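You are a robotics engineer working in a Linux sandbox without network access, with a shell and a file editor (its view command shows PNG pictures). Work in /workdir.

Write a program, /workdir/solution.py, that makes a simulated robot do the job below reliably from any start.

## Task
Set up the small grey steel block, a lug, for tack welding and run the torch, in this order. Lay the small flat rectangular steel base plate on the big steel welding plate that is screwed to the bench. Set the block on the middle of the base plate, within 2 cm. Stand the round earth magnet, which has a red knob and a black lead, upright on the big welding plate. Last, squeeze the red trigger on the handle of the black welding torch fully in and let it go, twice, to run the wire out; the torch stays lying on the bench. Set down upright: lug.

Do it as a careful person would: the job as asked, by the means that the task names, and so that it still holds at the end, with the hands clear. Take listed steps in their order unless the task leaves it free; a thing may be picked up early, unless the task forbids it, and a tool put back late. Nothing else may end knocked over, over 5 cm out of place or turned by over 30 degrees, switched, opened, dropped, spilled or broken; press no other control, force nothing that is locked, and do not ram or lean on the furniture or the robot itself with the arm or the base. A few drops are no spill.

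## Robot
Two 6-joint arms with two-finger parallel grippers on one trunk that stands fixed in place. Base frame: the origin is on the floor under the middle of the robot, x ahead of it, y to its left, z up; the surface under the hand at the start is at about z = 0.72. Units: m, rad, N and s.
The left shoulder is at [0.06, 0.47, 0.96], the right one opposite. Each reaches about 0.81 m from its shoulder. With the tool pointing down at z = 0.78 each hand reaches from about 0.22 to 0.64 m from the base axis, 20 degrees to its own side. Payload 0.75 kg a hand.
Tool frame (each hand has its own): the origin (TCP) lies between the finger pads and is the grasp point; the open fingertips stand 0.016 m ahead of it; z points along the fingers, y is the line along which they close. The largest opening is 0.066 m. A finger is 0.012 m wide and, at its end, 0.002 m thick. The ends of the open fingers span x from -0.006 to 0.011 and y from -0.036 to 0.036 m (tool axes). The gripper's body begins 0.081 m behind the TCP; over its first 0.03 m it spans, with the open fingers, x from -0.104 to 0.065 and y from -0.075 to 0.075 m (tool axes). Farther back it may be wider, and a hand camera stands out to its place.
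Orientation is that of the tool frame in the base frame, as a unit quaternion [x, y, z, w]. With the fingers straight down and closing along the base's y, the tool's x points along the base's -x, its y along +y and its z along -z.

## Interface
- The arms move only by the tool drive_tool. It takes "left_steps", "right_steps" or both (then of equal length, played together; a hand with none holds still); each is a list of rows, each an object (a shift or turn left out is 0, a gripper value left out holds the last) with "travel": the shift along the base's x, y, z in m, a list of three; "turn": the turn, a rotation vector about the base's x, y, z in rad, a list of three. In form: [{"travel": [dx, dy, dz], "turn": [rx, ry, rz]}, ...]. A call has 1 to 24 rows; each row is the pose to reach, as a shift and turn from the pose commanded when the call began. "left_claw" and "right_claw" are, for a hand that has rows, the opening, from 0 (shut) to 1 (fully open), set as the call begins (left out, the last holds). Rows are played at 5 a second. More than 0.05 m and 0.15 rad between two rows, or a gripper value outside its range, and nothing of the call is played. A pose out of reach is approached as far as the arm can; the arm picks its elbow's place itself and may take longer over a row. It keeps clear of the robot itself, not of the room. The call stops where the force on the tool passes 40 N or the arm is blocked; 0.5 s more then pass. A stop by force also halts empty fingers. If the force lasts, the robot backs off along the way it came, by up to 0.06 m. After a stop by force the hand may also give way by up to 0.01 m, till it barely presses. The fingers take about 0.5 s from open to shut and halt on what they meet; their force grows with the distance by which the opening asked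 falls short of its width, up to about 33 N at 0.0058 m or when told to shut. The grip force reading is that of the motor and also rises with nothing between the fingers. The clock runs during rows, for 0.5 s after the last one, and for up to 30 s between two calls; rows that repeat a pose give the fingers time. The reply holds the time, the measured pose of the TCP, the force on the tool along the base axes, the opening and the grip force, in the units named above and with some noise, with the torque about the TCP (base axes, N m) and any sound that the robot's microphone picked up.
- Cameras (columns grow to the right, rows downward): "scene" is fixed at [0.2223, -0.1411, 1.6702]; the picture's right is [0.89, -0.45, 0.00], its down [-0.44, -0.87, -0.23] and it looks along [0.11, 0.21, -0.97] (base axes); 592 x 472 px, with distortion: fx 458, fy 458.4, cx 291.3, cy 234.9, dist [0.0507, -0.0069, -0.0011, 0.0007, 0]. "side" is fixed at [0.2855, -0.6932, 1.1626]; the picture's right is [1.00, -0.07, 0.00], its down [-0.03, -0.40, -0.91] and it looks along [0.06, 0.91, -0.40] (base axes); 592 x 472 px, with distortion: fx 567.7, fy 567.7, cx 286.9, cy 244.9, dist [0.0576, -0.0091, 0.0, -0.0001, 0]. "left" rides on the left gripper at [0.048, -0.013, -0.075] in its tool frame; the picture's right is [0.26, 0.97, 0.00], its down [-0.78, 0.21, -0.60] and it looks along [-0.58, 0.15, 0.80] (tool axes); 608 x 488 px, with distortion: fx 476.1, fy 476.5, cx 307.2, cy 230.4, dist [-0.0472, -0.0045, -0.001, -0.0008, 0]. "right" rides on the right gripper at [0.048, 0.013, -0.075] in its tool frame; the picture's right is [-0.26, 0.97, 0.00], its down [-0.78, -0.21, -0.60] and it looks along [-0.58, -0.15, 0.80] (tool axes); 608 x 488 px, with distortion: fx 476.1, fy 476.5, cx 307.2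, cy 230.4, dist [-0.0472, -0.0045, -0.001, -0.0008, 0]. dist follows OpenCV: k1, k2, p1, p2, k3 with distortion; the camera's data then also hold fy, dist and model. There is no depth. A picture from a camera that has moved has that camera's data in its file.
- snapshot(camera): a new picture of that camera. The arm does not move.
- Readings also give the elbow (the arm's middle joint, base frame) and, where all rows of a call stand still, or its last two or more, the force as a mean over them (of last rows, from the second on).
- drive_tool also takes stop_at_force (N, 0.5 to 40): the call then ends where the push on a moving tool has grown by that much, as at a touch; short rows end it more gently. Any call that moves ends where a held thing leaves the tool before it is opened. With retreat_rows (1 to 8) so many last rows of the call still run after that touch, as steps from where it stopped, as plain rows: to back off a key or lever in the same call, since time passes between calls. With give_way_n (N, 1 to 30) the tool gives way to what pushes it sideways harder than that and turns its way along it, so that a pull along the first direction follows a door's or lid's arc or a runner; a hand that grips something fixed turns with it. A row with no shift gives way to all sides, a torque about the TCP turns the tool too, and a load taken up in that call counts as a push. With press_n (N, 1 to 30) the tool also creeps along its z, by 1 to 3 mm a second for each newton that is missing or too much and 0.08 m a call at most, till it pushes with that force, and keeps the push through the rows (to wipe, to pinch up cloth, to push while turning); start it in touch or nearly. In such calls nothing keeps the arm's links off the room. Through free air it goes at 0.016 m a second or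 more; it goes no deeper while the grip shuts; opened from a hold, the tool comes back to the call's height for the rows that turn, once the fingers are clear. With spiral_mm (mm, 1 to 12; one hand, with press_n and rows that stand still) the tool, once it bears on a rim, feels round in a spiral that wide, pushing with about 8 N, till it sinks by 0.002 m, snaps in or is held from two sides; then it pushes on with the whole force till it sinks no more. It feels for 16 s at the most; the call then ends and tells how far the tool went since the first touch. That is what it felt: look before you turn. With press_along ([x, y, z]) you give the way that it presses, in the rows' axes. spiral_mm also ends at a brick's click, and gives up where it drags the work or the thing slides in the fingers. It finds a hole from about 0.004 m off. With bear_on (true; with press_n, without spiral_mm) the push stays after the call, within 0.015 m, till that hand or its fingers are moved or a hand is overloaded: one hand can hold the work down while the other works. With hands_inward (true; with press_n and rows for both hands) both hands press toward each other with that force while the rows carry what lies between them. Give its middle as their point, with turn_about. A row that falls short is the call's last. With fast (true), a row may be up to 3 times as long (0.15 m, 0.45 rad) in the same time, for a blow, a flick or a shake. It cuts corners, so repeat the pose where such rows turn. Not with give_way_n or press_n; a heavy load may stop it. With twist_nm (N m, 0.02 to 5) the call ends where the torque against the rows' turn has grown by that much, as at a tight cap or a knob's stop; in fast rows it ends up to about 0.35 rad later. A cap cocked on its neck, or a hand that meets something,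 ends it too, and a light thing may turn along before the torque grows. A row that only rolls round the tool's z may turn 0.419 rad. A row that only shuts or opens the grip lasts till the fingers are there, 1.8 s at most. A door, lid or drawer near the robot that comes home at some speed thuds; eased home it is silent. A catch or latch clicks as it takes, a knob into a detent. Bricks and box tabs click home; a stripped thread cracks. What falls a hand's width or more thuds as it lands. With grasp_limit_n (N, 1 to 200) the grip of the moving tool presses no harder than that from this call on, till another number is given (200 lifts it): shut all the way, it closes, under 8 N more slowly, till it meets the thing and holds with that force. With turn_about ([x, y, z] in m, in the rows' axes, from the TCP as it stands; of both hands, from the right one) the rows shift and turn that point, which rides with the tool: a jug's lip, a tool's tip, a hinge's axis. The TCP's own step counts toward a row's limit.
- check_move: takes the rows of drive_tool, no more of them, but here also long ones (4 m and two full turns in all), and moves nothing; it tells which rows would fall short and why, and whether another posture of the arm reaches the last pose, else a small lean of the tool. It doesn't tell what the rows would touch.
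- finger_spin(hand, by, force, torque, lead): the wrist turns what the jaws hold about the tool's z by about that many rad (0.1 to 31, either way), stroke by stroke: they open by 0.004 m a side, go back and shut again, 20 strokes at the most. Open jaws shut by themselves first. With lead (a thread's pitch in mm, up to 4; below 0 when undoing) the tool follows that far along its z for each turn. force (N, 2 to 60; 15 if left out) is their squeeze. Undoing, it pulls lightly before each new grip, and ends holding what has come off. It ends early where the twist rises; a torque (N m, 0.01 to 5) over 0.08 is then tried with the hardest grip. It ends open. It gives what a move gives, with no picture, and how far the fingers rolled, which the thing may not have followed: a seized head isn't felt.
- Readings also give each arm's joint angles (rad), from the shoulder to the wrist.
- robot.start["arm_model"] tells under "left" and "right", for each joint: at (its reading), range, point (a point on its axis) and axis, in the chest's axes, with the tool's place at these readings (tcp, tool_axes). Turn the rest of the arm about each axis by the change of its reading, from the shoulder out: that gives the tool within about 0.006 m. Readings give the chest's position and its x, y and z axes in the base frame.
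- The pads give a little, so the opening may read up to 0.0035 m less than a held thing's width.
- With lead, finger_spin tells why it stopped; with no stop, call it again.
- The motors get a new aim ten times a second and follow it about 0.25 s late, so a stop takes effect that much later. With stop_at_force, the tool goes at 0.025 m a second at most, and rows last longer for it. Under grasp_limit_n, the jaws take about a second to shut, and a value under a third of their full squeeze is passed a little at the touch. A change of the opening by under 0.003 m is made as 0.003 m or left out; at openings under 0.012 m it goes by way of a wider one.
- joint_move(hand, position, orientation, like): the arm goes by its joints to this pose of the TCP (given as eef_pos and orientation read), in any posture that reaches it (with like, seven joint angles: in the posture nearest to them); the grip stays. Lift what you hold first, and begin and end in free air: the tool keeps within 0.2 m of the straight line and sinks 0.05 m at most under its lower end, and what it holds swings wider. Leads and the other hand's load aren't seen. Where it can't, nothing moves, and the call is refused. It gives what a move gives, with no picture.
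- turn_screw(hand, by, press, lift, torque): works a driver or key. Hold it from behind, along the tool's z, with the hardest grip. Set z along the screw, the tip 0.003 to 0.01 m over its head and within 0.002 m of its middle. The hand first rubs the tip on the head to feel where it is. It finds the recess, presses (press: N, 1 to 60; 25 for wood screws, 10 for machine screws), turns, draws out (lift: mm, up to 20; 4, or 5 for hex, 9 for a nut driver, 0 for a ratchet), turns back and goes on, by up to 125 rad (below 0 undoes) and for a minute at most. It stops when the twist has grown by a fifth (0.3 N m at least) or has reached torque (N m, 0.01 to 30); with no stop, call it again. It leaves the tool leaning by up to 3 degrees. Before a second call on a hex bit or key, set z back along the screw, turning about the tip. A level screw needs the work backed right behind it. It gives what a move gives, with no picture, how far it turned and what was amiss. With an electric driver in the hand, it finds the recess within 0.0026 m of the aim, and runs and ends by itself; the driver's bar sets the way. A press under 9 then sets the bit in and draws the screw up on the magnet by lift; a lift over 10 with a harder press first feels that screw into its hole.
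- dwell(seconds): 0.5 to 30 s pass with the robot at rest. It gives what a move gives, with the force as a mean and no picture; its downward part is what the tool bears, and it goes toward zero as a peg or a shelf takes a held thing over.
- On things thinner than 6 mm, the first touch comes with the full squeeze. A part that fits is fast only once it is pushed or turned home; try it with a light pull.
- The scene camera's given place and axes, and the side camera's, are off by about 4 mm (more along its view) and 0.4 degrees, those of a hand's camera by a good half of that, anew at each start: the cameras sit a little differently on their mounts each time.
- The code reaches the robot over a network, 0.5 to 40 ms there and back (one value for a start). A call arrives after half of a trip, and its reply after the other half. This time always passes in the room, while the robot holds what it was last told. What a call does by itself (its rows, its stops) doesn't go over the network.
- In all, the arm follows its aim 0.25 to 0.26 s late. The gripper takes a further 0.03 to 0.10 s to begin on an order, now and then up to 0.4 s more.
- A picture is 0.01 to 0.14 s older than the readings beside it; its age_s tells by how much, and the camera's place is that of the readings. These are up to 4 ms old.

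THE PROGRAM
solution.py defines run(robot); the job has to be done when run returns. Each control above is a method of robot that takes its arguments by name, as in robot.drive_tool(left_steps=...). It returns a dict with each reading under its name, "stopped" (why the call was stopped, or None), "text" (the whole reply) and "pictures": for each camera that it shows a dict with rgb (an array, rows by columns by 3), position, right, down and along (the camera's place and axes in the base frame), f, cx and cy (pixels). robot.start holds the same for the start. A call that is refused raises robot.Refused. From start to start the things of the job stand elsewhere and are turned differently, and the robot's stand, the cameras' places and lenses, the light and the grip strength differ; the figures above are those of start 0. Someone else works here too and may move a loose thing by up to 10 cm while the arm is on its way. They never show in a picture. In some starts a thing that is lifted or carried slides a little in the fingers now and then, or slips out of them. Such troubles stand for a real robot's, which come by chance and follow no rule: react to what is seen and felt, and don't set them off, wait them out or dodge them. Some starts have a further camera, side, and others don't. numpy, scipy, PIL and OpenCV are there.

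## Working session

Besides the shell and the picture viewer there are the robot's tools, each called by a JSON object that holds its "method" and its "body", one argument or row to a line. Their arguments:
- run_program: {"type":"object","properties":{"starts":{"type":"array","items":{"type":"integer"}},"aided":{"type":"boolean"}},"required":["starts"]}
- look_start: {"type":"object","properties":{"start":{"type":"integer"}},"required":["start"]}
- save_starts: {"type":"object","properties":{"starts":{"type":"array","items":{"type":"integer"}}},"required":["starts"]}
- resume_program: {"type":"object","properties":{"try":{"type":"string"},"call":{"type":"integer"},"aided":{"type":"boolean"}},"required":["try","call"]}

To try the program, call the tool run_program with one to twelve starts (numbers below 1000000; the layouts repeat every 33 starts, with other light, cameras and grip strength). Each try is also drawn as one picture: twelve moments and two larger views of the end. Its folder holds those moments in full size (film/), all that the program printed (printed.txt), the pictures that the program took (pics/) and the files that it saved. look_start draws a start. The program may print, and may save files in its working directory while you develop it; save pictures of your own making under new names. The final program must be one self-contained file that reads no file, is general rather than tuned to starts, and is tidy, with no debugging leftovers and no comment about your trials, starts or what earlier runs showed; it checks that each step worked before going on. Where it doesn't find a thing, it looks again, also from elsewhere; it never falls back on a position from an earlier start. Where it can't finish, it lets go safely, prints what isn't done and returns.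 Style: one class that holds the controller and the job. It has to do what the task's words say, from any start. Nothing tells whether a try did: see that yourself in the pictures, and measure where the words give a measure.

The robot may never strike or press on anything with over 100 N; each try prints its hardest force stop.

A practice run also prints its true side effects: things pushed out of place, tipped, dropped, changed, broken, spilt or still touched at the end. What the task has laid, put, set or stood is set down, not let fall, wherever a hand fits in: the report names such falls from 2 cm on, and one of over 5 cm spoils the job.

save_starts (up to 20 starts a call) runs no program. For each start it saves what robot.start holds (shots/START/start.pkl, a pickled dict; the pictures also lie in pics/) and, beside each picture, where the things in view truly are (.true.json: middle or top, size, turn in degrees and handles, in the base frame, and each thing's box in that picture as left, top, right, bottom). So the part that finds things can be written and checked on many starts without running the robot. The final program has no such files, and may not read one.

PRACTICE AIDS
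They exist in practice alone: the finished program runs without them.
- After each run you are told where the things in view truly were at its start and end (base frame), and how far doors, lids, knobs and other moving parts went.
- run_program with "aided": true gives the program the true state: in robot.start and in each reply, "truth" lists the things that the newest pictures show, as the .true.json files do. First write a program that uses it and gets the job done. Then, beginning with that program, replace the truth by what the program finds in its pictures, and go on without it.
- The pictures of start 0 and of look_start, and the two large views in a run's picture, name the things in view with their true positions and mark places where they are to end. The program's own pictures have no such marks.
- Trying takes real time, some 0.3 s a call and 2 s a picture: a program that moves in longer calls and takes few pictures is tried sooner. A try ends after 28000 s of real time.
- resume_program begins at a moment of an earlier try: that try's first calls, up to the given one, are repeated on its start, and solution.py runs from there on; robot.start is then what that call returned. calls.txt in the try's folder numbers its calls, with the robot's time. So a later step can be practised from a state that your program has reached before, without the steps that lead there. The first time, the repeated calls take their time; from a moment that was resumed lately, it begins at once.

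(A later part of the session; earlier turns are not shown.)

View /workdir/runs/007_start16/film.png

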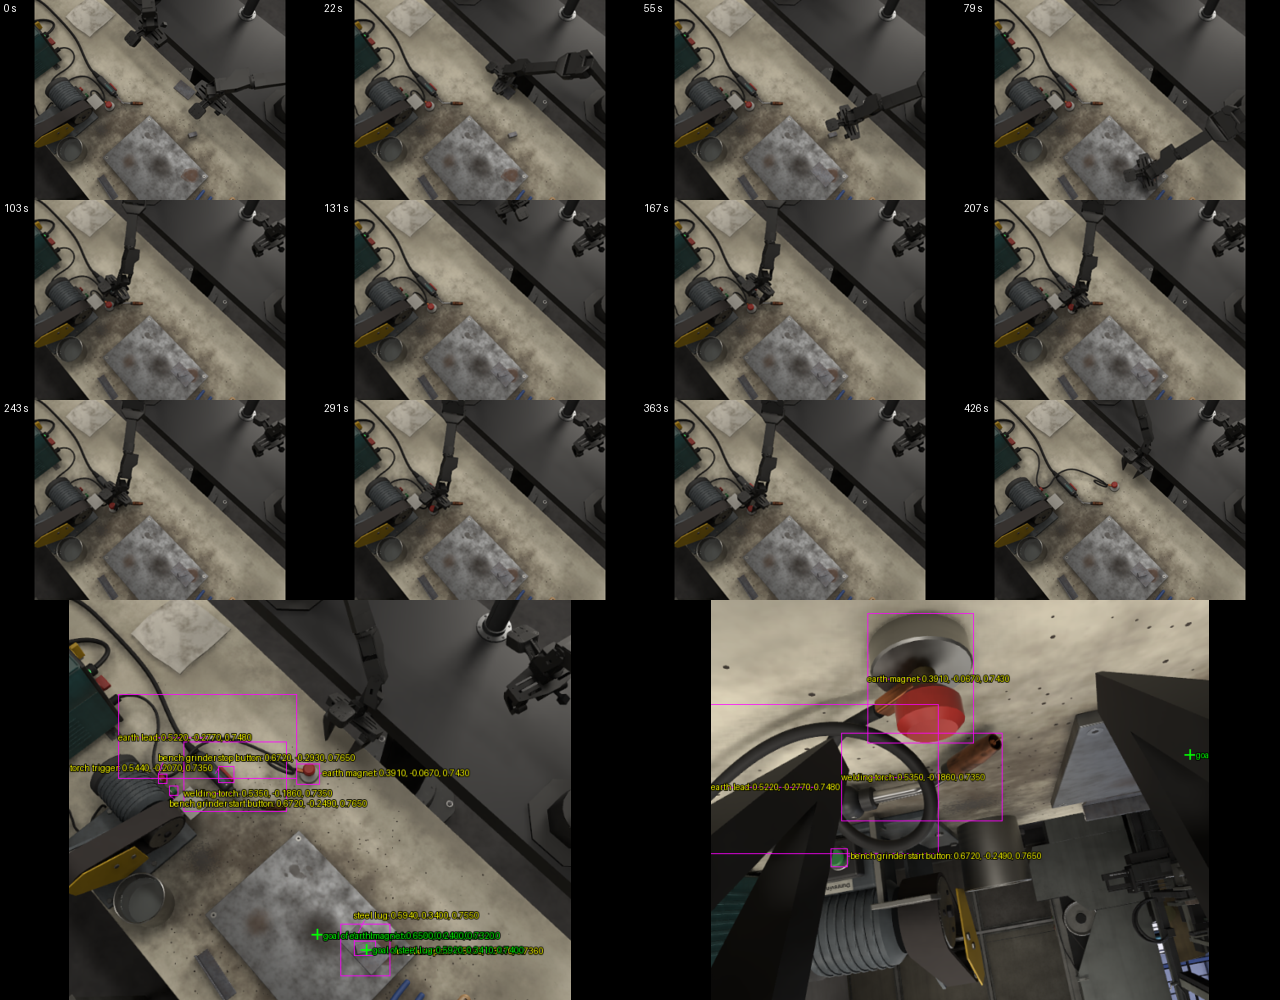

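```bash
cd /workdir/dev; wc -l *.py; cat p1.py p1b.py
```

```text
   43 ba.py
   33 ba2.py
   26 common.py
   72 dbg0.py
    5 fing.py
   25 grip.py
   24 gt.py
   17 kin.py
   15 mont.py
   29 ov.py
  316 p1.py
   26 p1b.py
  225 p2.py
  347 p3.py
    8 st2.py
   30 stack.py
   15 summ.py
   15 summ2.py
   23 t1.py
    9 t10.py
   15 t11.py
   14 t12.py
    8 t2.py
   46 t3.py
   20 t4.py
   21 t5.py
   14 t6.py
   41 t7.py
   14 t8.py
   20 t9.py
 1516 total
"""Set up a lug for tack welding and run the torch, with a two-armed robot.

The scene camera gives the rough places of things; the hand cameras guide every grasp.
A hand's pose is written (x, y, z, yaw, lean): yaw turns the hand about the vertical, and
lean tips the fingers forward about the line along which they close.
"""
import itertools
from types import SimpleNamespace

import cv2
import numpy as np
from scipy.spatial.transform import Rotation

BENCH_Z = 0.72
UP = np.array([0.0, 0.0, 1.0])

# Sizes of the things (length, width, height).
WELDING_PLATE = (0.40, 0.30, 0.012)
BASE_PLATE = (0.10, 0.06, 0.008)
LUG = (0.04, 0.02, 0.03)
LUG_FALLEN = ((0.04, 0.03, 0.02), (0.03, 0.02, 0.04))
MAGNET = (0.05, 0.05, 0.046)
TORCH_HANDLE = (0.055, 0.042, 0.03)   # the part of the handle that bears the trigger
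PLATE_Z = BENCH_Z + WELDING_PLATE[2]

# The gripper, in the tool frame.
OPENING = 0.066
FINGER_OUTLINE = np.array([[0.0165, 0.0481, -0.020], [0.0091, 0.0331, 0.016],
                           [-0.0013, 0.0330, 0.016], [-0.0133, 0.0361, -0.020]])
FINGER_ROOT = np.array([[0.027, 0.063, -0.05], [0.027, 0.037, -0.05], [-0.024, 0.037, -0.05]])


# ---------------------------------------------------------------- geometry

def about(axis, angle):
    """Rotation matrices about the x (0), y (1) or z (2) axis; angle may be an array."""
    angle = np.asarray(angle, float)
    i, j = (axis + 1) % 3, (axis + 2) % 3
    out = np.zeros(angle.shape + (3, 3))
    out[..., axis, axis] = 1
    out[..., i, i] = out[..., j, j] = np.cos(angle)
    out[..., j, i] = np.sin(angle)
    out[..., i, j] = -np.sin(angle)
    return out


def rotation(vector):
    return Rotation.from_rotvec(vector).as_matrix()


def wrap(angle, period=2 * np.pi):
    return (angle + period / 2) % period - period / 2


def thing_at(xy, z, yaw, size):
    """A thing whose foot has its middle at (xy, z) and whose length points along yaw."""
    return SimpleNamespace(foot=np.array([xy[0], xy[1], z], float), yaw=float(yaw), size=size)


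def to_base(thing, points):
    return np.asarray(points, float) @ about(2, thing.yaw).T + thing.foot


def to_local(thing, points):
    return (np.asarray(points, float) - thing.foot) @ about(2, thing.yaw)


def corners(xs, ys, zs):
    return np.array([[x, y, z] for x in xs for y in ys for z in zs], float)


def top_face(size):
    return corners((-size[0] / 2, size[0] / 2), (-size[1] / 2, size[1] / 2), (size[2],))


def circles(*rings):
    """Points on level circles, each given as (radius, height)."""
    angle = np.linspace(0, 2 * np.pi, 36, endpoint=False)
    return np.vstack([np.c_[r * np.cos(angle), r * np.sin(angle), np.full(36, z)]
                      for r, z in rings])


def coloured_parts(size):
    """The convex, evenly coloured parts by which a thing is seen: (colour, points)."""
    if size == MAGNET:
        return [("red", circles((0.016, 0.030), (0.016, 0.042), (0.012, 0.046)))]
    if size == TORCH_HANDLE:
        return [("red", corners((-0.026, 0.026), (-0.0207, -0.0143), (0.012, 0.020))),
                ("teal", corners((-0.022, 0.028), (0.0, 0.010), (0.030,)))]
    return [("steel", top_face(size))]


# ---------------------------------------------------------------- pictures

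def make_view(picture):
    """A picture with its camera; `usable` marks the pixels that nothing known hides."""
    axes = np.array([picture["right"], picture["down"], picture["along"]], float).T
    rgb = np.asarray(picture["rgb"], np.float32)
    usable = np.zeros(rgb.shape[:2], np.uint8)
    usable[3:-3, 3:-3] = 1
    matrix = np.array([[picture["f"], 0, picture["cx"]],
                       [0, picture.get("fy", picture["f"]), picture["cy"]], [0, 0, 1]], float)
    return SimpleNamespace(rgb=rgb, usable=usable, matrix=matrix,
                           dist=np.array(picture.get("dist", [0] * 5), float),
                           pos=np.array(picture["position"], float),
                           rot=Rotation.from_matrix(axes).as_matrix())


def project(view, points):
    """Pixels of points; those behind the camera land far outside the picture."""
    local = (np.asarray(points, float) - view.pos) @ view.rot
    depth = np.maximum(local[..., 2], 0.002)
    x, y = local[..., 0] / depth, local[..., 1] / depth
    k1, k2, p1, p2, k3 = view.dist
    r2 = x * x + y * y
    near = np.minimum(r2, 1.5)
    gain = 1 + near * (k1 + near * (k2 + near * k3))
    inside = r2 < 1.5
    xd = x * gain + inside * (2 * p1 * x * y + p2 * (r2 + 2 * x * x))
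    yd = y * gain + inside * (p1 * (r2 + 2 * y * y) + 2 * p2 * x * y)
    pixels = np.stack([xd, yd], -1) * np.diag(view.matrix)[:2] + view.matrix[:2, 2]
    return np.where(local[..., 2:] > 0.002, pixels, pixels + 1e4 * (np.abs(pixels) < 1e3))


def on_level(view, pixels, z):
    """The points at height z that these pixels show."""
    flat = cv2.undistortPoints(np.asarray(pixels, float).reshape(-1, 1, 2), view.matrix, view.dist)
    rays = np.c_[flat.reshape(-1, 2), np.ones(len(flat))] @ view.rot.T
    return view.pos + rays * ((z - view.pos[2]) / np.minimum(rays[:, 2:], -1e-3))


def sample(image, pixels):
    pixels = np.asarray(pixels, np.float32)
    return cv2.remap(image, pixels[..., 0], pixels[..., 1], cv2.INTER_LINEAR,
                     borderMode=cv2.BORDER_CONSTANT)


def hide(view, points, margin):
    """Mark the convex hull of these points as hidden, and `margin` pixels round it."""
    ahead = (points - view.pos) @ view.rot[:, 2] > 0.004
    if ahead.sum() >= 3:
        pixels = np.clip(project(view, points[ahead]), -8000, 8000)
        hull = cv2.convexHull(pixels.round().astype(np.int32))
        cv2.fillConvexPoly(view.usable, hull, 0)
        cv2.polylines(view.usable, [hull], True, 0, 2 * margin + 1)


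def tint(view, colour, blur=1.0):
    """How strongly each pixel has this colour, whatever the brightness of the light."""
    r, g, b = np.log(cv2.GaussianBlur(view.rgb, (0, 0), blur) + 6).transpose(2, 0, 1)
    if colour == "steel":
        return b - (r + g) / 2
    if colour == "red":
        return r - g - np.maximum(g - b, 0) * 1.3
    return np.minimum(g, b) - r


def edge_image(view, colour):
    """An image that is higher on a part of this colour than round it, with unbiased edges."""
    r, g, b = cv2.GaussianBlur(view.rgb, (0, 0), 1.0).transpose(2, 0, 1)
    if colour == "steel":
        ratio = (b + 6) / ((r + g) / 2 + 6)
        bench = np.percentile(ratio[(g > np.median(g)) & (r < 1.25 * g)], 30)
        return b - bench * (r + g) / 2
    if colour == "red":
        return r - 1.6 * g + 0.5 * b
    if colour == "teal":
        return (g + b) / 2 - r
    return -(r + g + b) / 3


def outline(view, points, closed=True):
    """Points along the outline of a convex part (or an open line), and their outward normals."""
    pixels = project(view, points)
    if closed:
        order = cv2.convexHull(pixels.astype(np.float32), returnPoints=False).ravel()
        pairs = zip(order, np.roll(order, -1))
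    else:
        pairs = zip(range(len(points) - 1), range(1, len(points)))
    along, normals = [], []
    for i, j in pairs:
        side = pixels[j] - pixels[i]
        length = np.linalg.norm(side) + 1e-9
        normal = np.array([side[1], -side[0]]) / length
        normal *= np.sign(normal @ (pixels[i] - pixels.mean(0)))
        count = int(np.clip(length / 3, 1, 60))
        end = min(0.5, 4 / length)
        along += [points[i] + (points[j] - points[i]) * t for t in np.linspace(end, 1 - end, count)]
        normals += [normal] * count
    return np.array(along), np.array(normals)


def moved_view(view, pivot, change):
    """The view with its camera shifted by change[:3] and turned about pivot by change[3:]."""
    turn = rotation(change[3:])
    return SimpleNamespace(**{**vars(view), "rot": turn @ view.rot,
                              "pos": pivot + change[:3] + turn @ (view.pos - pivot)})


def find_edges(view, image, pixels, normals, reach):
    """For each outline pixel: the distance along its normal to the best edge, and its strength."""
    steps = np.arange(-reach - 1, reach + 1.01, 0.5)
    line = pixels[:, None] + steps[:, None] * normals[:, None]
    tangent = normals[:, None, ::-1] * [1, -1]
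    profile = sum(sample(image, line + k * tangent) for k in (-2, 0, 2)) / 3
    free = sample(view.usable, line) > 0
    fall = (profile[:, :-4] - profile[:, 4:]) * (free[:, :-4] & free[:, 4:])
    steps = steps[2:-2]
    best = (fall * (1 - 0.3 * (steps / reach) ** 2))[:, 1:-1].argmax(1) + 1
    before, peak, after = (fall[np.arange(len(best)), best + k] for k in (-1, 0, 1))
    fine = np.clip(0.5 * (before - after) / np.minimum(before - 2 * peak + after, -1e-6), -1, 1)
    return steps[best] + 0.5 * fine, peak, free[:, len(steps) // 2 + 2]


def fit_camera(view, parts, pivot, spread, reaches, closed=True):
    """Move the camera until the outlines of parts (colour, points) lie on edges of the picture.

    `spread` is the expected size of each of the six changes, `reaches` the search distances
    in pixels. Returns the change, and the share of the unhidden outline that lies on an edge.
    """
    images = {colour: edge_image(view, colour) for colour, _ in parts}
    change, share = np.zeros(6), 0.0
    for reach in reaches:
        now = moved_view(view, pivot, change)
        found = []
        for colour, shape in parts:
            points, normals = outline(now, shape, closed)
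            pixels = project(now, points)
            offset, strength, seen = find_edges(view, images[colour], pixels, normals, reach)
            if seen.sum() >= 4:
                weight = np.clip(strength / max(np.percentile(strength[seen], 60), 1.0), 0, 1) ** 2
                goal = pixels + offset[:, None] * normals
                found.append(np.c_[points, normals, goal, weight][seen])
        if not found:
            return change, 0.0
        points, normals, goal, weight = np.split(np.vstack(found), [3, 5, 7], axis=1)
        weight = weight[:, 0]

        def misses(trial):
            return ((project(moved_view(view, pivot, trial), points) - goal) * normals).sum(1)

        for width in np.array([0.6, 0.4, 0.25, 0.25]) * reach:
            miss = misses(change)
            slope = np.stack([misses(change + step) - miss for step in np.eye(6) * 1e-5], 1) / 1e-5
            trust = weight / (1 + (miss / width) ** 2) ** 2 * min(1, 30 / len(miss)) / width
            normal = slope.T * trust @ slope + np.diag(1 / spread ** 2)
            change = change - np.linalg.solve(normal, slope.T * trust @ miss + change / spread ** 2)
        share = np.mean((np.abs(misses(change)) < 1.5) & (weight > 0.08))
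    return change, share


def find_rectangles(view, size, z, centre, radius, step, turns, image=None):
    """Places within `radius` of centre where the top of a steel box may be, best first.

    Each is (score, thing); the score is the fall in steel colour across its four sides.
    """
    image = np.clip(tint(view, "steel"), -0.35, 0.25) if image is None else image
    half = int((radius + size[0]) / step)
    axis = np.arange(-half, half + 1) * step
    grid = np.stack([*np.meshgrid(axis, axis), np.zeros((len(axis),) * 2)], -1)
    pixels = project(view, grid + [centre[0], centre[1], z + size[2]])
    free = sample(view.usable.astype(np.float32), pixels)
    flat = np.dstack([sample(image, pixels) * free, free])
    long, short = size[0] / 2 / step, size[1] / 2 / step
    band = max(2, round(min(0.28 * size[1], 0.014) / step))
    found = []
    for yaw in turns:
        warp = cv2.getRotationMatrix2D((half, half), np.degrees(yaw), 1)
        turned = cv2.warpAffine(flat, warp, flat.shape[:2])
        falls = []
        for dim, (away, extent) in enumerate([(short, long), (long, short)]):
            box = (int(1.7 * extent) | 1, band | 1)
            strip = cv2.blur(turned, box[::-1] if dim else box, borderType=cv2.BORDER_CONSTANT)
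            mean = np.where(strip[..., 1] > 0.3, strip[..., 0] / (strip[..., 1] + 1e-6), np.nan)
            for sign in (-1, 1):
                inner, outer = (np.roll(mean, sign * round(away + k * (band + 1) / 2), dim)
                                for k in (-1, 1))
                falls.append(inner - outer)
        falls = np.array(falls)
        sides = np.isfinite(falls).sum(0)
        score = (np.nan_to_num(falls).sum(0) / (0.5 * sides + 2)
                 + np.nan_to_num(falls, nan=1).min(0) * sides / 4) / 2
        score[(sides < 3) | (np.hypot(grid[..., 0], grid[..., 1]) > radius)] = 0
        peaks = np.argwhere((score == cv2.dilate(score, np.ones((9, 9)))) & (score > 0.01))
        for row, column in sorted(peaks.tolist(), key=lambda p: -score[p[0], p[1]])[:8]:
            xy = centre[:2] + (about(2, yaw) @ grid[row, column])[:2]
            found.append((float(score[row, column]), thing_at(xy, z, yaw, size)))
    return sorted(found, key=lambda item: -item[0])


def find_patches(view, colour, least, z):
    """Patches of a colour, taken as lying at height z, as things of their apparent size."""
    mask = ((tint(view, colour) > least) & (view.usable > 0)).astype(np.uint8)
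    patches = []
    for contour in cv2.findContours(mask, cv2.RETR_EXTERNAL, cv2.CHAIN_APPROX_NONE)[0]:
        if len(contour) >= 8:
            flat = on_level(view, contour[:, 0], z)[:, :2]
            centre, (a, b), angle = cv2.minAreaRect((flat * 1000).astype(np.float32))
            yaw = np.radians(angle if a >= b else angle + 90)
            patches.append(thing_at(np.array(centre) / 1000, z, yaw,
                                    (max(a, b) / 1000, min(a, b) / 1000, 0)))
    return patches


def fit_thing(view, thing, pivot, spread, reaches):
    """Refine a thing's place. What tilt and height it seems to have is the camera's error.

    Returns the thing, that error (a turn about pivot and a rise), and the outline's share.
    """
    parts = [(colour, to_base(thing, points)) for colour, points in coloured_parts(thing.size)]
    change, share = fit_camera(view, parts, pivot, np.asarray(spread, float), reaches)
    turn = rotation(change[3:])
    swing = np.arctan2(turn[1, 0] - turn[0, 1], turn[0, 0] + turn[1, 1])
    xy = pivot + about(2, -swing) @ (thing.foot - pivot - change[:3] * [1, 1, 0])
    fitted = thing_at(xy, thing.foot[2], thing.yaw - swing, thing.size)
    return fitted, about(2, -swing) @ turn, change[2], share


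def closer_look(view, thing, pivot, radius):
    """The thing as a hand's camera shows it, with that camera's tilt and rise; None if not there."""
    size, level = thing.size, thing.foot[2]
    if radius and size in (MAGNET, TORCH_HANDLE):
        middle = to_base(thing, [0, 0, 0.036] if size == MAGNET else [0, -0.016, 0.02])
        found = []
        for patch in find_patches(view, "red", 0.5, middle[2]):
            ray = patch.foot - view.pos
            shift = view.pos + ray * (ray @ (middle - view.pos)) / (ray @ ray) - middle
            if np.linalg.norm(shift) < radius:
                found.append((patch.size[1], thing_at(thing.foot + shift, level + shift[2], thing.yaw, size)))
        found.sort(key=lambda item: -item[0])
    elif radius:
        found = find_rectangles(view, size, thing.foot[2], thing.foot, radius, 0.001,
                                thing.yaw + np.radians(np.arange(-12, 13, 4)))
    else:
        found = [(1, thing)]
    if not found:
        return None
    spread = [0.01, 0.01, 0.006, 0.03, 0.03, 0.001 if size == MAGNET else 0.1]
    thing, turn, rise, share = fit_thing(view, found[0][1], pivot, spread, (24, 12, 6, 3))
    rise -= thing.foot[2] - level
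    thing.foot[2] = level
    return (thing, turn, rise) if share > 0.5 else None
```

```bash
cd /workdir/dev; cat p2.py
```

```text
# ---------------------------------------------------------------- arms and planning

HANDS = ("left", "right")
SHOULDER = {"left": np.array([0.06, 0.47, 0.96]), "right": np.array([0.06, -0.47, 0.96])}
UPPER_ARM, FOREARM, WRIST = 0.3059, 0.300, 0.1997
JOINT_LOW = np.array([-2.6, -2.8, 0.65, -2.6, 0.25, -2.95])
JOINT_HIGH = np.array([2.6, -0.21, 2.75, 2.6, 2.1, 2.95])
PARKED = {"left": np.array([0.0, 0.21, 0.97, -1.8, 0.0]),
          "right": np.array([0.0, -0.21, 0.97, 1.8, 0.0])}

# Boxes to keep clear of, as x, y and z ranges: the robot's platform in the base frame; the
# grinder, its rest, post and buttons, the pot, the welder and the hand tools from the middle
# of the welding plate (x to the right along it, y away from the robot); the torch in its frame.
PLATFORM = ((-0.3, 0.18), (-0.6, 0.6), (0.78, 0.84))
FIXTURES = (((0.365, 0.62), (0.035, 0.35), (0, 0.19)),
            ((0.363, 0.43), (-0.02, 0.035), (0.105, 0.115)),
            ((0.425, 0.438), (0.008, 0.025), (0, 0.11)),
            ((0.46, 0.545), (0.0, 0.045), (0, 0.065)),
            ((0.25, 0.36), (0.17, 0.28), (0, 0.105)),
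            ((0.73, 1.1), (-0.04, 0.4), (0, 0.28)),
            ((-0.36, -0.22), (-0.16, 0.11), (0, 0.04)),
            ((0.0, 0.16), (0.18, 0.26), (0, 0.04)))
TORCH = (((-0.04, 0.12), (-0.021, 0.021), (0, 0.03)),
         ((-0.11, -0.04), (-0.005, 0.015), (0, 0.022)),
         ((-0.19, -0.11), (-0.075, 0.015), (0, 0.022)))

YAWS = np.radians(np.arange(0, 360, 10))
LEANS = np.radians(np.arange(-30, 51, 10))


def tool_axes(poses):
    return about(2, poses[..., 3]) @ about(1, np.pi - poses[..., 4])


def joint_angles(hand, place, axes):
    """Waist, shoulder, elbow, forearm roll, wrist pitch and wrist roll for these tool poses."""
    reach = place - WRIST * axes[..., 2] - SHOULDER[hand]
    span = np.linalg.norm(reach, axis=-1)
    waist, rise = np.arctan2(reach[..., 1], reach[..., 0]), np.arcsin(reach[..., 2] / span)
    upper, fore = (np.arccos(np.clip((a * a + span ** 2 - b * b) / (2 * a * span), -1, 1))
                   for a, b in ((UPPER_ARM, FOREARM), (FOREARM, UPPER_ARM)))
    w = about(1, rise - fore) @ about(2, -waist) @ axes @ about(1, -np.pi / 2)
    return np.stack([waist, -rise - upper, upper + fore, np.arctan2(w[..., 1, 0], -w[..., 2, 0]),
                     np.arccos(np.clip(w[..., 0, 0], -1, 1)),
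                     np.arctan2(w[..., 0, 1], w[..., 0, 2])], -1)


def tool_pose(hand, q):
    """The tool's place and axes at these joint angles."""
    upper = about(2, q[..., 0]) @ about(1, q[..., 1])
    fore = upper @ about(1, q[..., 2])
    axes = (fore @ about(0, q[..., 3]) @ about(1, q[..., 4]) @ about(0, q[..., 5])
            @ about(1, np.pi / 2))
    return (SHOULDER[hand] + UPPER_ARM * upper[..., 0] + FOREARM * fore[..., 0]
            + WRIST * axes[..., 2]), axes


def step_between(hand, start, end):
    """The tool's shift and turn from one set of joint angles to another."""
    (origin, place), (before, after) = tool_pose(hand, np.array([start, end]))
    return place - origin, Rotation.from_matrix(after @ before.T).as_rotvec()


def pose_of(place, axes):
    yaw = np.arctan2(-axes[0, 1], axes[1, 1])
    return np.r_[place, yaw, np.arctan2(axes[:2, 2] @ [np.cos(yaw), np.sin(yaw)], -axes[2, 2])]


def backed(pose, distance, aside=0.0):
    """The pose drawn back along the fingers, and shifted toward the camera's side."""
    moved = np.array(pose, float)
    moved[..., :3] += tool_axes(moved) @ np.array([aside, 0, -distance])
    return moved


def raised(pose, height):
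    return pose + np.array([0, 0, height, 0, 0])


def path_through(hand, stops, stride):
    """Poses a stride apart that swing round the shoulder from stop to stop, and end gently."""
    stops = np.array(stops, float)
    offset = stops[:, :2] - SHOULDER[hand][:2]
    bearing = np.arctan2(offset[:, 1], offset[:, 0])
    polar = np.c_[np.hypot(*offset.T), bearing, stops[:, 2], wrap(stops[:, 3] - bearing), stops[:, 4]]
    rows = []
    for a, b in zip(polar, polar[1:]):
        d = b - a
        shift = np.linalg.norm([d[0], d[1] * max(a[0], b[0]), d[2]])
        turn = np.hypot(d[1] + d[3], d[4])
        count = int(np.ceil(max(shift / stride, turn / 0.12, 1e-6)))
        rows += [a + d * (k + 1) / count for k in range(count)]
    rows.insert(-1, b - 0.3 * d / count)
    radius, bearing, z, yaw, lean = np.array(rows).T
    return np.c_[SHOULDER[hand][0] + radius * np.cos(bearing),
                 SHOULDER[hand][1] + radius * np.sin(bearing), z, yaw + bearing, lean]


def gripper_balls(hand):
    """Balls (x, y, z, radius) in the tool frame that cover the gripper; the fingers come first."""
    fingers = [(0.003, side * y, z, r) for side in (-1, 1) for y, z, r in
               ((0.034, 0.011, 0.005), (0.038, -0.005, 0.01), (0.042, -0.025, 0.016),
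                (0.049, -0.055, 0.025))]
    rail = [(0, y, -0.088, 0.022) for y in (-0.058, -0.02, 0.02, 0.058)]
    camera = (0.052, -0.013 if hand == "left" else 0.013, -0.082, 0.02)
    body = [(-0.095, 0, -0.112, 0.03), (-0.055, 0, -0.115, 0.032)]
    return np.array(fingers + rail + [camera] + body + [(0, 0, z, 0.04) for z in (-0.13, -0.2)])


def extent(thing):
    """The thing as an obstacle: its frame and its box."""
    length, width, height = thing.size
    return thing, ((-length / 2, length / 2), (-width / 2, width / 2), (0, height))


def distance_to(obstacles, points):
    """How far each point is from the nearest obstacle."""
    nearest = np.ones(np.shape(points)[:-1])
    for frame, box in obstacles:
        low, high = np.array(box).T
        local = to_local(frame, points)
        nearest = np.minimum(nearest, np.linalg.norm(local - np.clip(local, low, high), axis=-1))
    return nearest


def awkwardness(hand, poses, obstacles, load=np.zeros((0, 4))):
    """The cost of each pose: it grows near a joint's limit or an obstacle, and is infinite there."""
    axes = tool_axes(poses)
    q = joint_angles(hand, poses[..., :3], axes)
    margin = np.minimum(q - JOINT_LOW, JOINT_HIGH - q)
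    cost = np.where(margin.min(-1) > 0, (np.clip(1 - margin / 0.4, 0, 1) ** 2).sum(-1), np.inf)
    possible = np.isfinite(cost)
    balls = np.vstack([gripper_balls(hand), load])
    centres = poses[possible][:, None, :3] + balls[:, :3] @ axes[possible].swapaxes(1, 2)
    gaps = distance_to(obstacles, centres) - balls[:, 3]
    over_bench = (centres[..., 2] - balls[:, 3] - BENCH_Z)[:, 8:len(balls) - len(load)]
    gap = np.minimum(gaps.min(1), over_bench.min(1))
    cost[possible] += np.where(gap > 0.004, 3 * np.clip(1 - gap / 0.025, 0, 1) ** 2, np.inf)
    return cost


def grip_of(size):
    """How a thing is held: how far ahead of the TCP and how high on it, the turns of the hand
    against its length that fit with their costs, and the cost of leaning."""
    turns = np.full(len(YAWS), np.inf)
    if size == MAGNET:
        return 0.006, 0.036, np.zeros(len(YAWS)), 1.0
    turns[::18] = 0
    if size == BASE_PLATE:
        return 0.014, 0.002, turns, 8.0
    if size == TORCH_HANDLE:
        return 0.012, 0.015, turns, 3.0
    turns[9::18] = 0.5
    return 0.006, size[2] - 0.011, turns, 2.0


def grasp_pose(size, foot, yaw, lean):
    """The hand's pose on a thing that stands at foot; the last three may be arrays."""
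    depth, height = grip_of(size)[:2]
    angles = np.stack(np.broadcast_arrays(foot[..., 0], yaw, lean)[1:], -1)
    axes = about(2, angles[..., 0]) @ about(1, np.pi - angles[..., 1])
    lift = height + (0.005 * np.abs(np.sin(angles[..., 1:])) if size == BASE_PLATE else 0)
    return np.concatenate([foot + lift * UP - axes @ np.array([0.004, 0, depth]), angles], -1)


def grasp_costs(hand, size, feet, yaws, obstacles):
    """The cost of holding a thing at each foot, by yaw and lean of the hand."""
    poses = grasp_pose(size, np.reshape(feet, (-1, 1, 1, 3)), yaws[:, None], LEANS)
    cost = awkwardness(hand, poses, obstacles) + grip_of(size)[3] * LEANS ** 2
    possible = np.isfinite(cost)
    cost[possible] += 0.3 * awkwardness(hand, backed(poses[possible], 0.05), obstacles)
    return cost


def best_transfer(thing, feet, prices, obstacles):
    """The easiest way to take a thing and set it down at one of these feet.

    `prices` is the cost of the thing ending at each foot with each of YAWS.
    """
    turn_costs = grip_of(thing.size)[2]
    best = SimpleNamespace(cost=np.inf)
    for hand in HANDS:
        picks = grasp_costs(hand, thing.size, thing.foot, thing.yaw + YAWS, obstacles)[0]
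        picks = picks + turn_costs[:, None]
        if np.isinf(picks).all():
            continue
        places = grasp_costs(hand, thing.size, feet, YAWS, obstacles)
        for turn, lean in np.argwhere(np.isfinite(picks)):
            swing = np.abs(wrap(YAWS - thing.yaw - YAWS[turn]))
            total = picks[turn, lean] + places[..., lean] + np.roll(prices, turn, 1) + 0.2 * swing
            spot, yaw = np.unravel_index(total.argmin(), total.shape)
            if total[spot, yaw] < best.cost:
                best = SimpleNamespace(cost=total[spot, yaw], hand=hand, turn=YAWS[turn],
                                       lean=LEANS[lean], goal=thing_at(
                                           feet[spot], feet[spot][2], YAWS[yaw] - YAWS[turn],
                                           thing.size))
    return best


def onward_costs(size, stages, feet, prices, obstacles):
    """What it costs to bring a thing on to one of these feet from each stage and each of YAWS."""
    turn_costs = grip_of(size)[2]
    onward = np.full((len(stages), len(YAWS)), np.inf)
    for hand in HANDS:
        places = grasp_costs(hand, size, feet, YAWS, obstacles) + prices.min(1)[:, None, None]
        whole = (grasp_costs(hand, size, stages, YAWS, obstacles) + places.min((0, 1))).min(-1)
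        for turn in np.flatnonzero(np.isfinite(turn_costs)):
            onward = np.minimum(onward, np.roll(whole, -turn, 1) + turn_costs[turn])
    return onward


def best_route(hand, start, goal, obstacles, load=np.zeros((0, 4))):
    """The stops from start to goal: up, across and down, as low as the obstacles let it be."""
    least = 0.03 if len(load) else 0.0
    routes = []
    for up, down in itertools.product((0, 0.015, 0.035, 0.06, 0.1, 0.16), repeat=2):
        stops = [start, raised(start, least + up), raised(goal, least + down), goal]
        path = path_through(hand, stops, 0.015)
        away = np.minimum(*(np.linalg.norm(path[:, :2] - end[:2], axis=1) for end in (start, goal)))
        cost = np.minimum(np.where(away > 0.002, awkwardness(hand, path, obstacles, load),
                                   awkwardness(hand, path, obstacles)), 30)
        routes.append((np.sort(cost)[-5:].mean() + 8 * (up + down), stops))
    return min(routes, key=lambda route: route[0])[1][1:]
```

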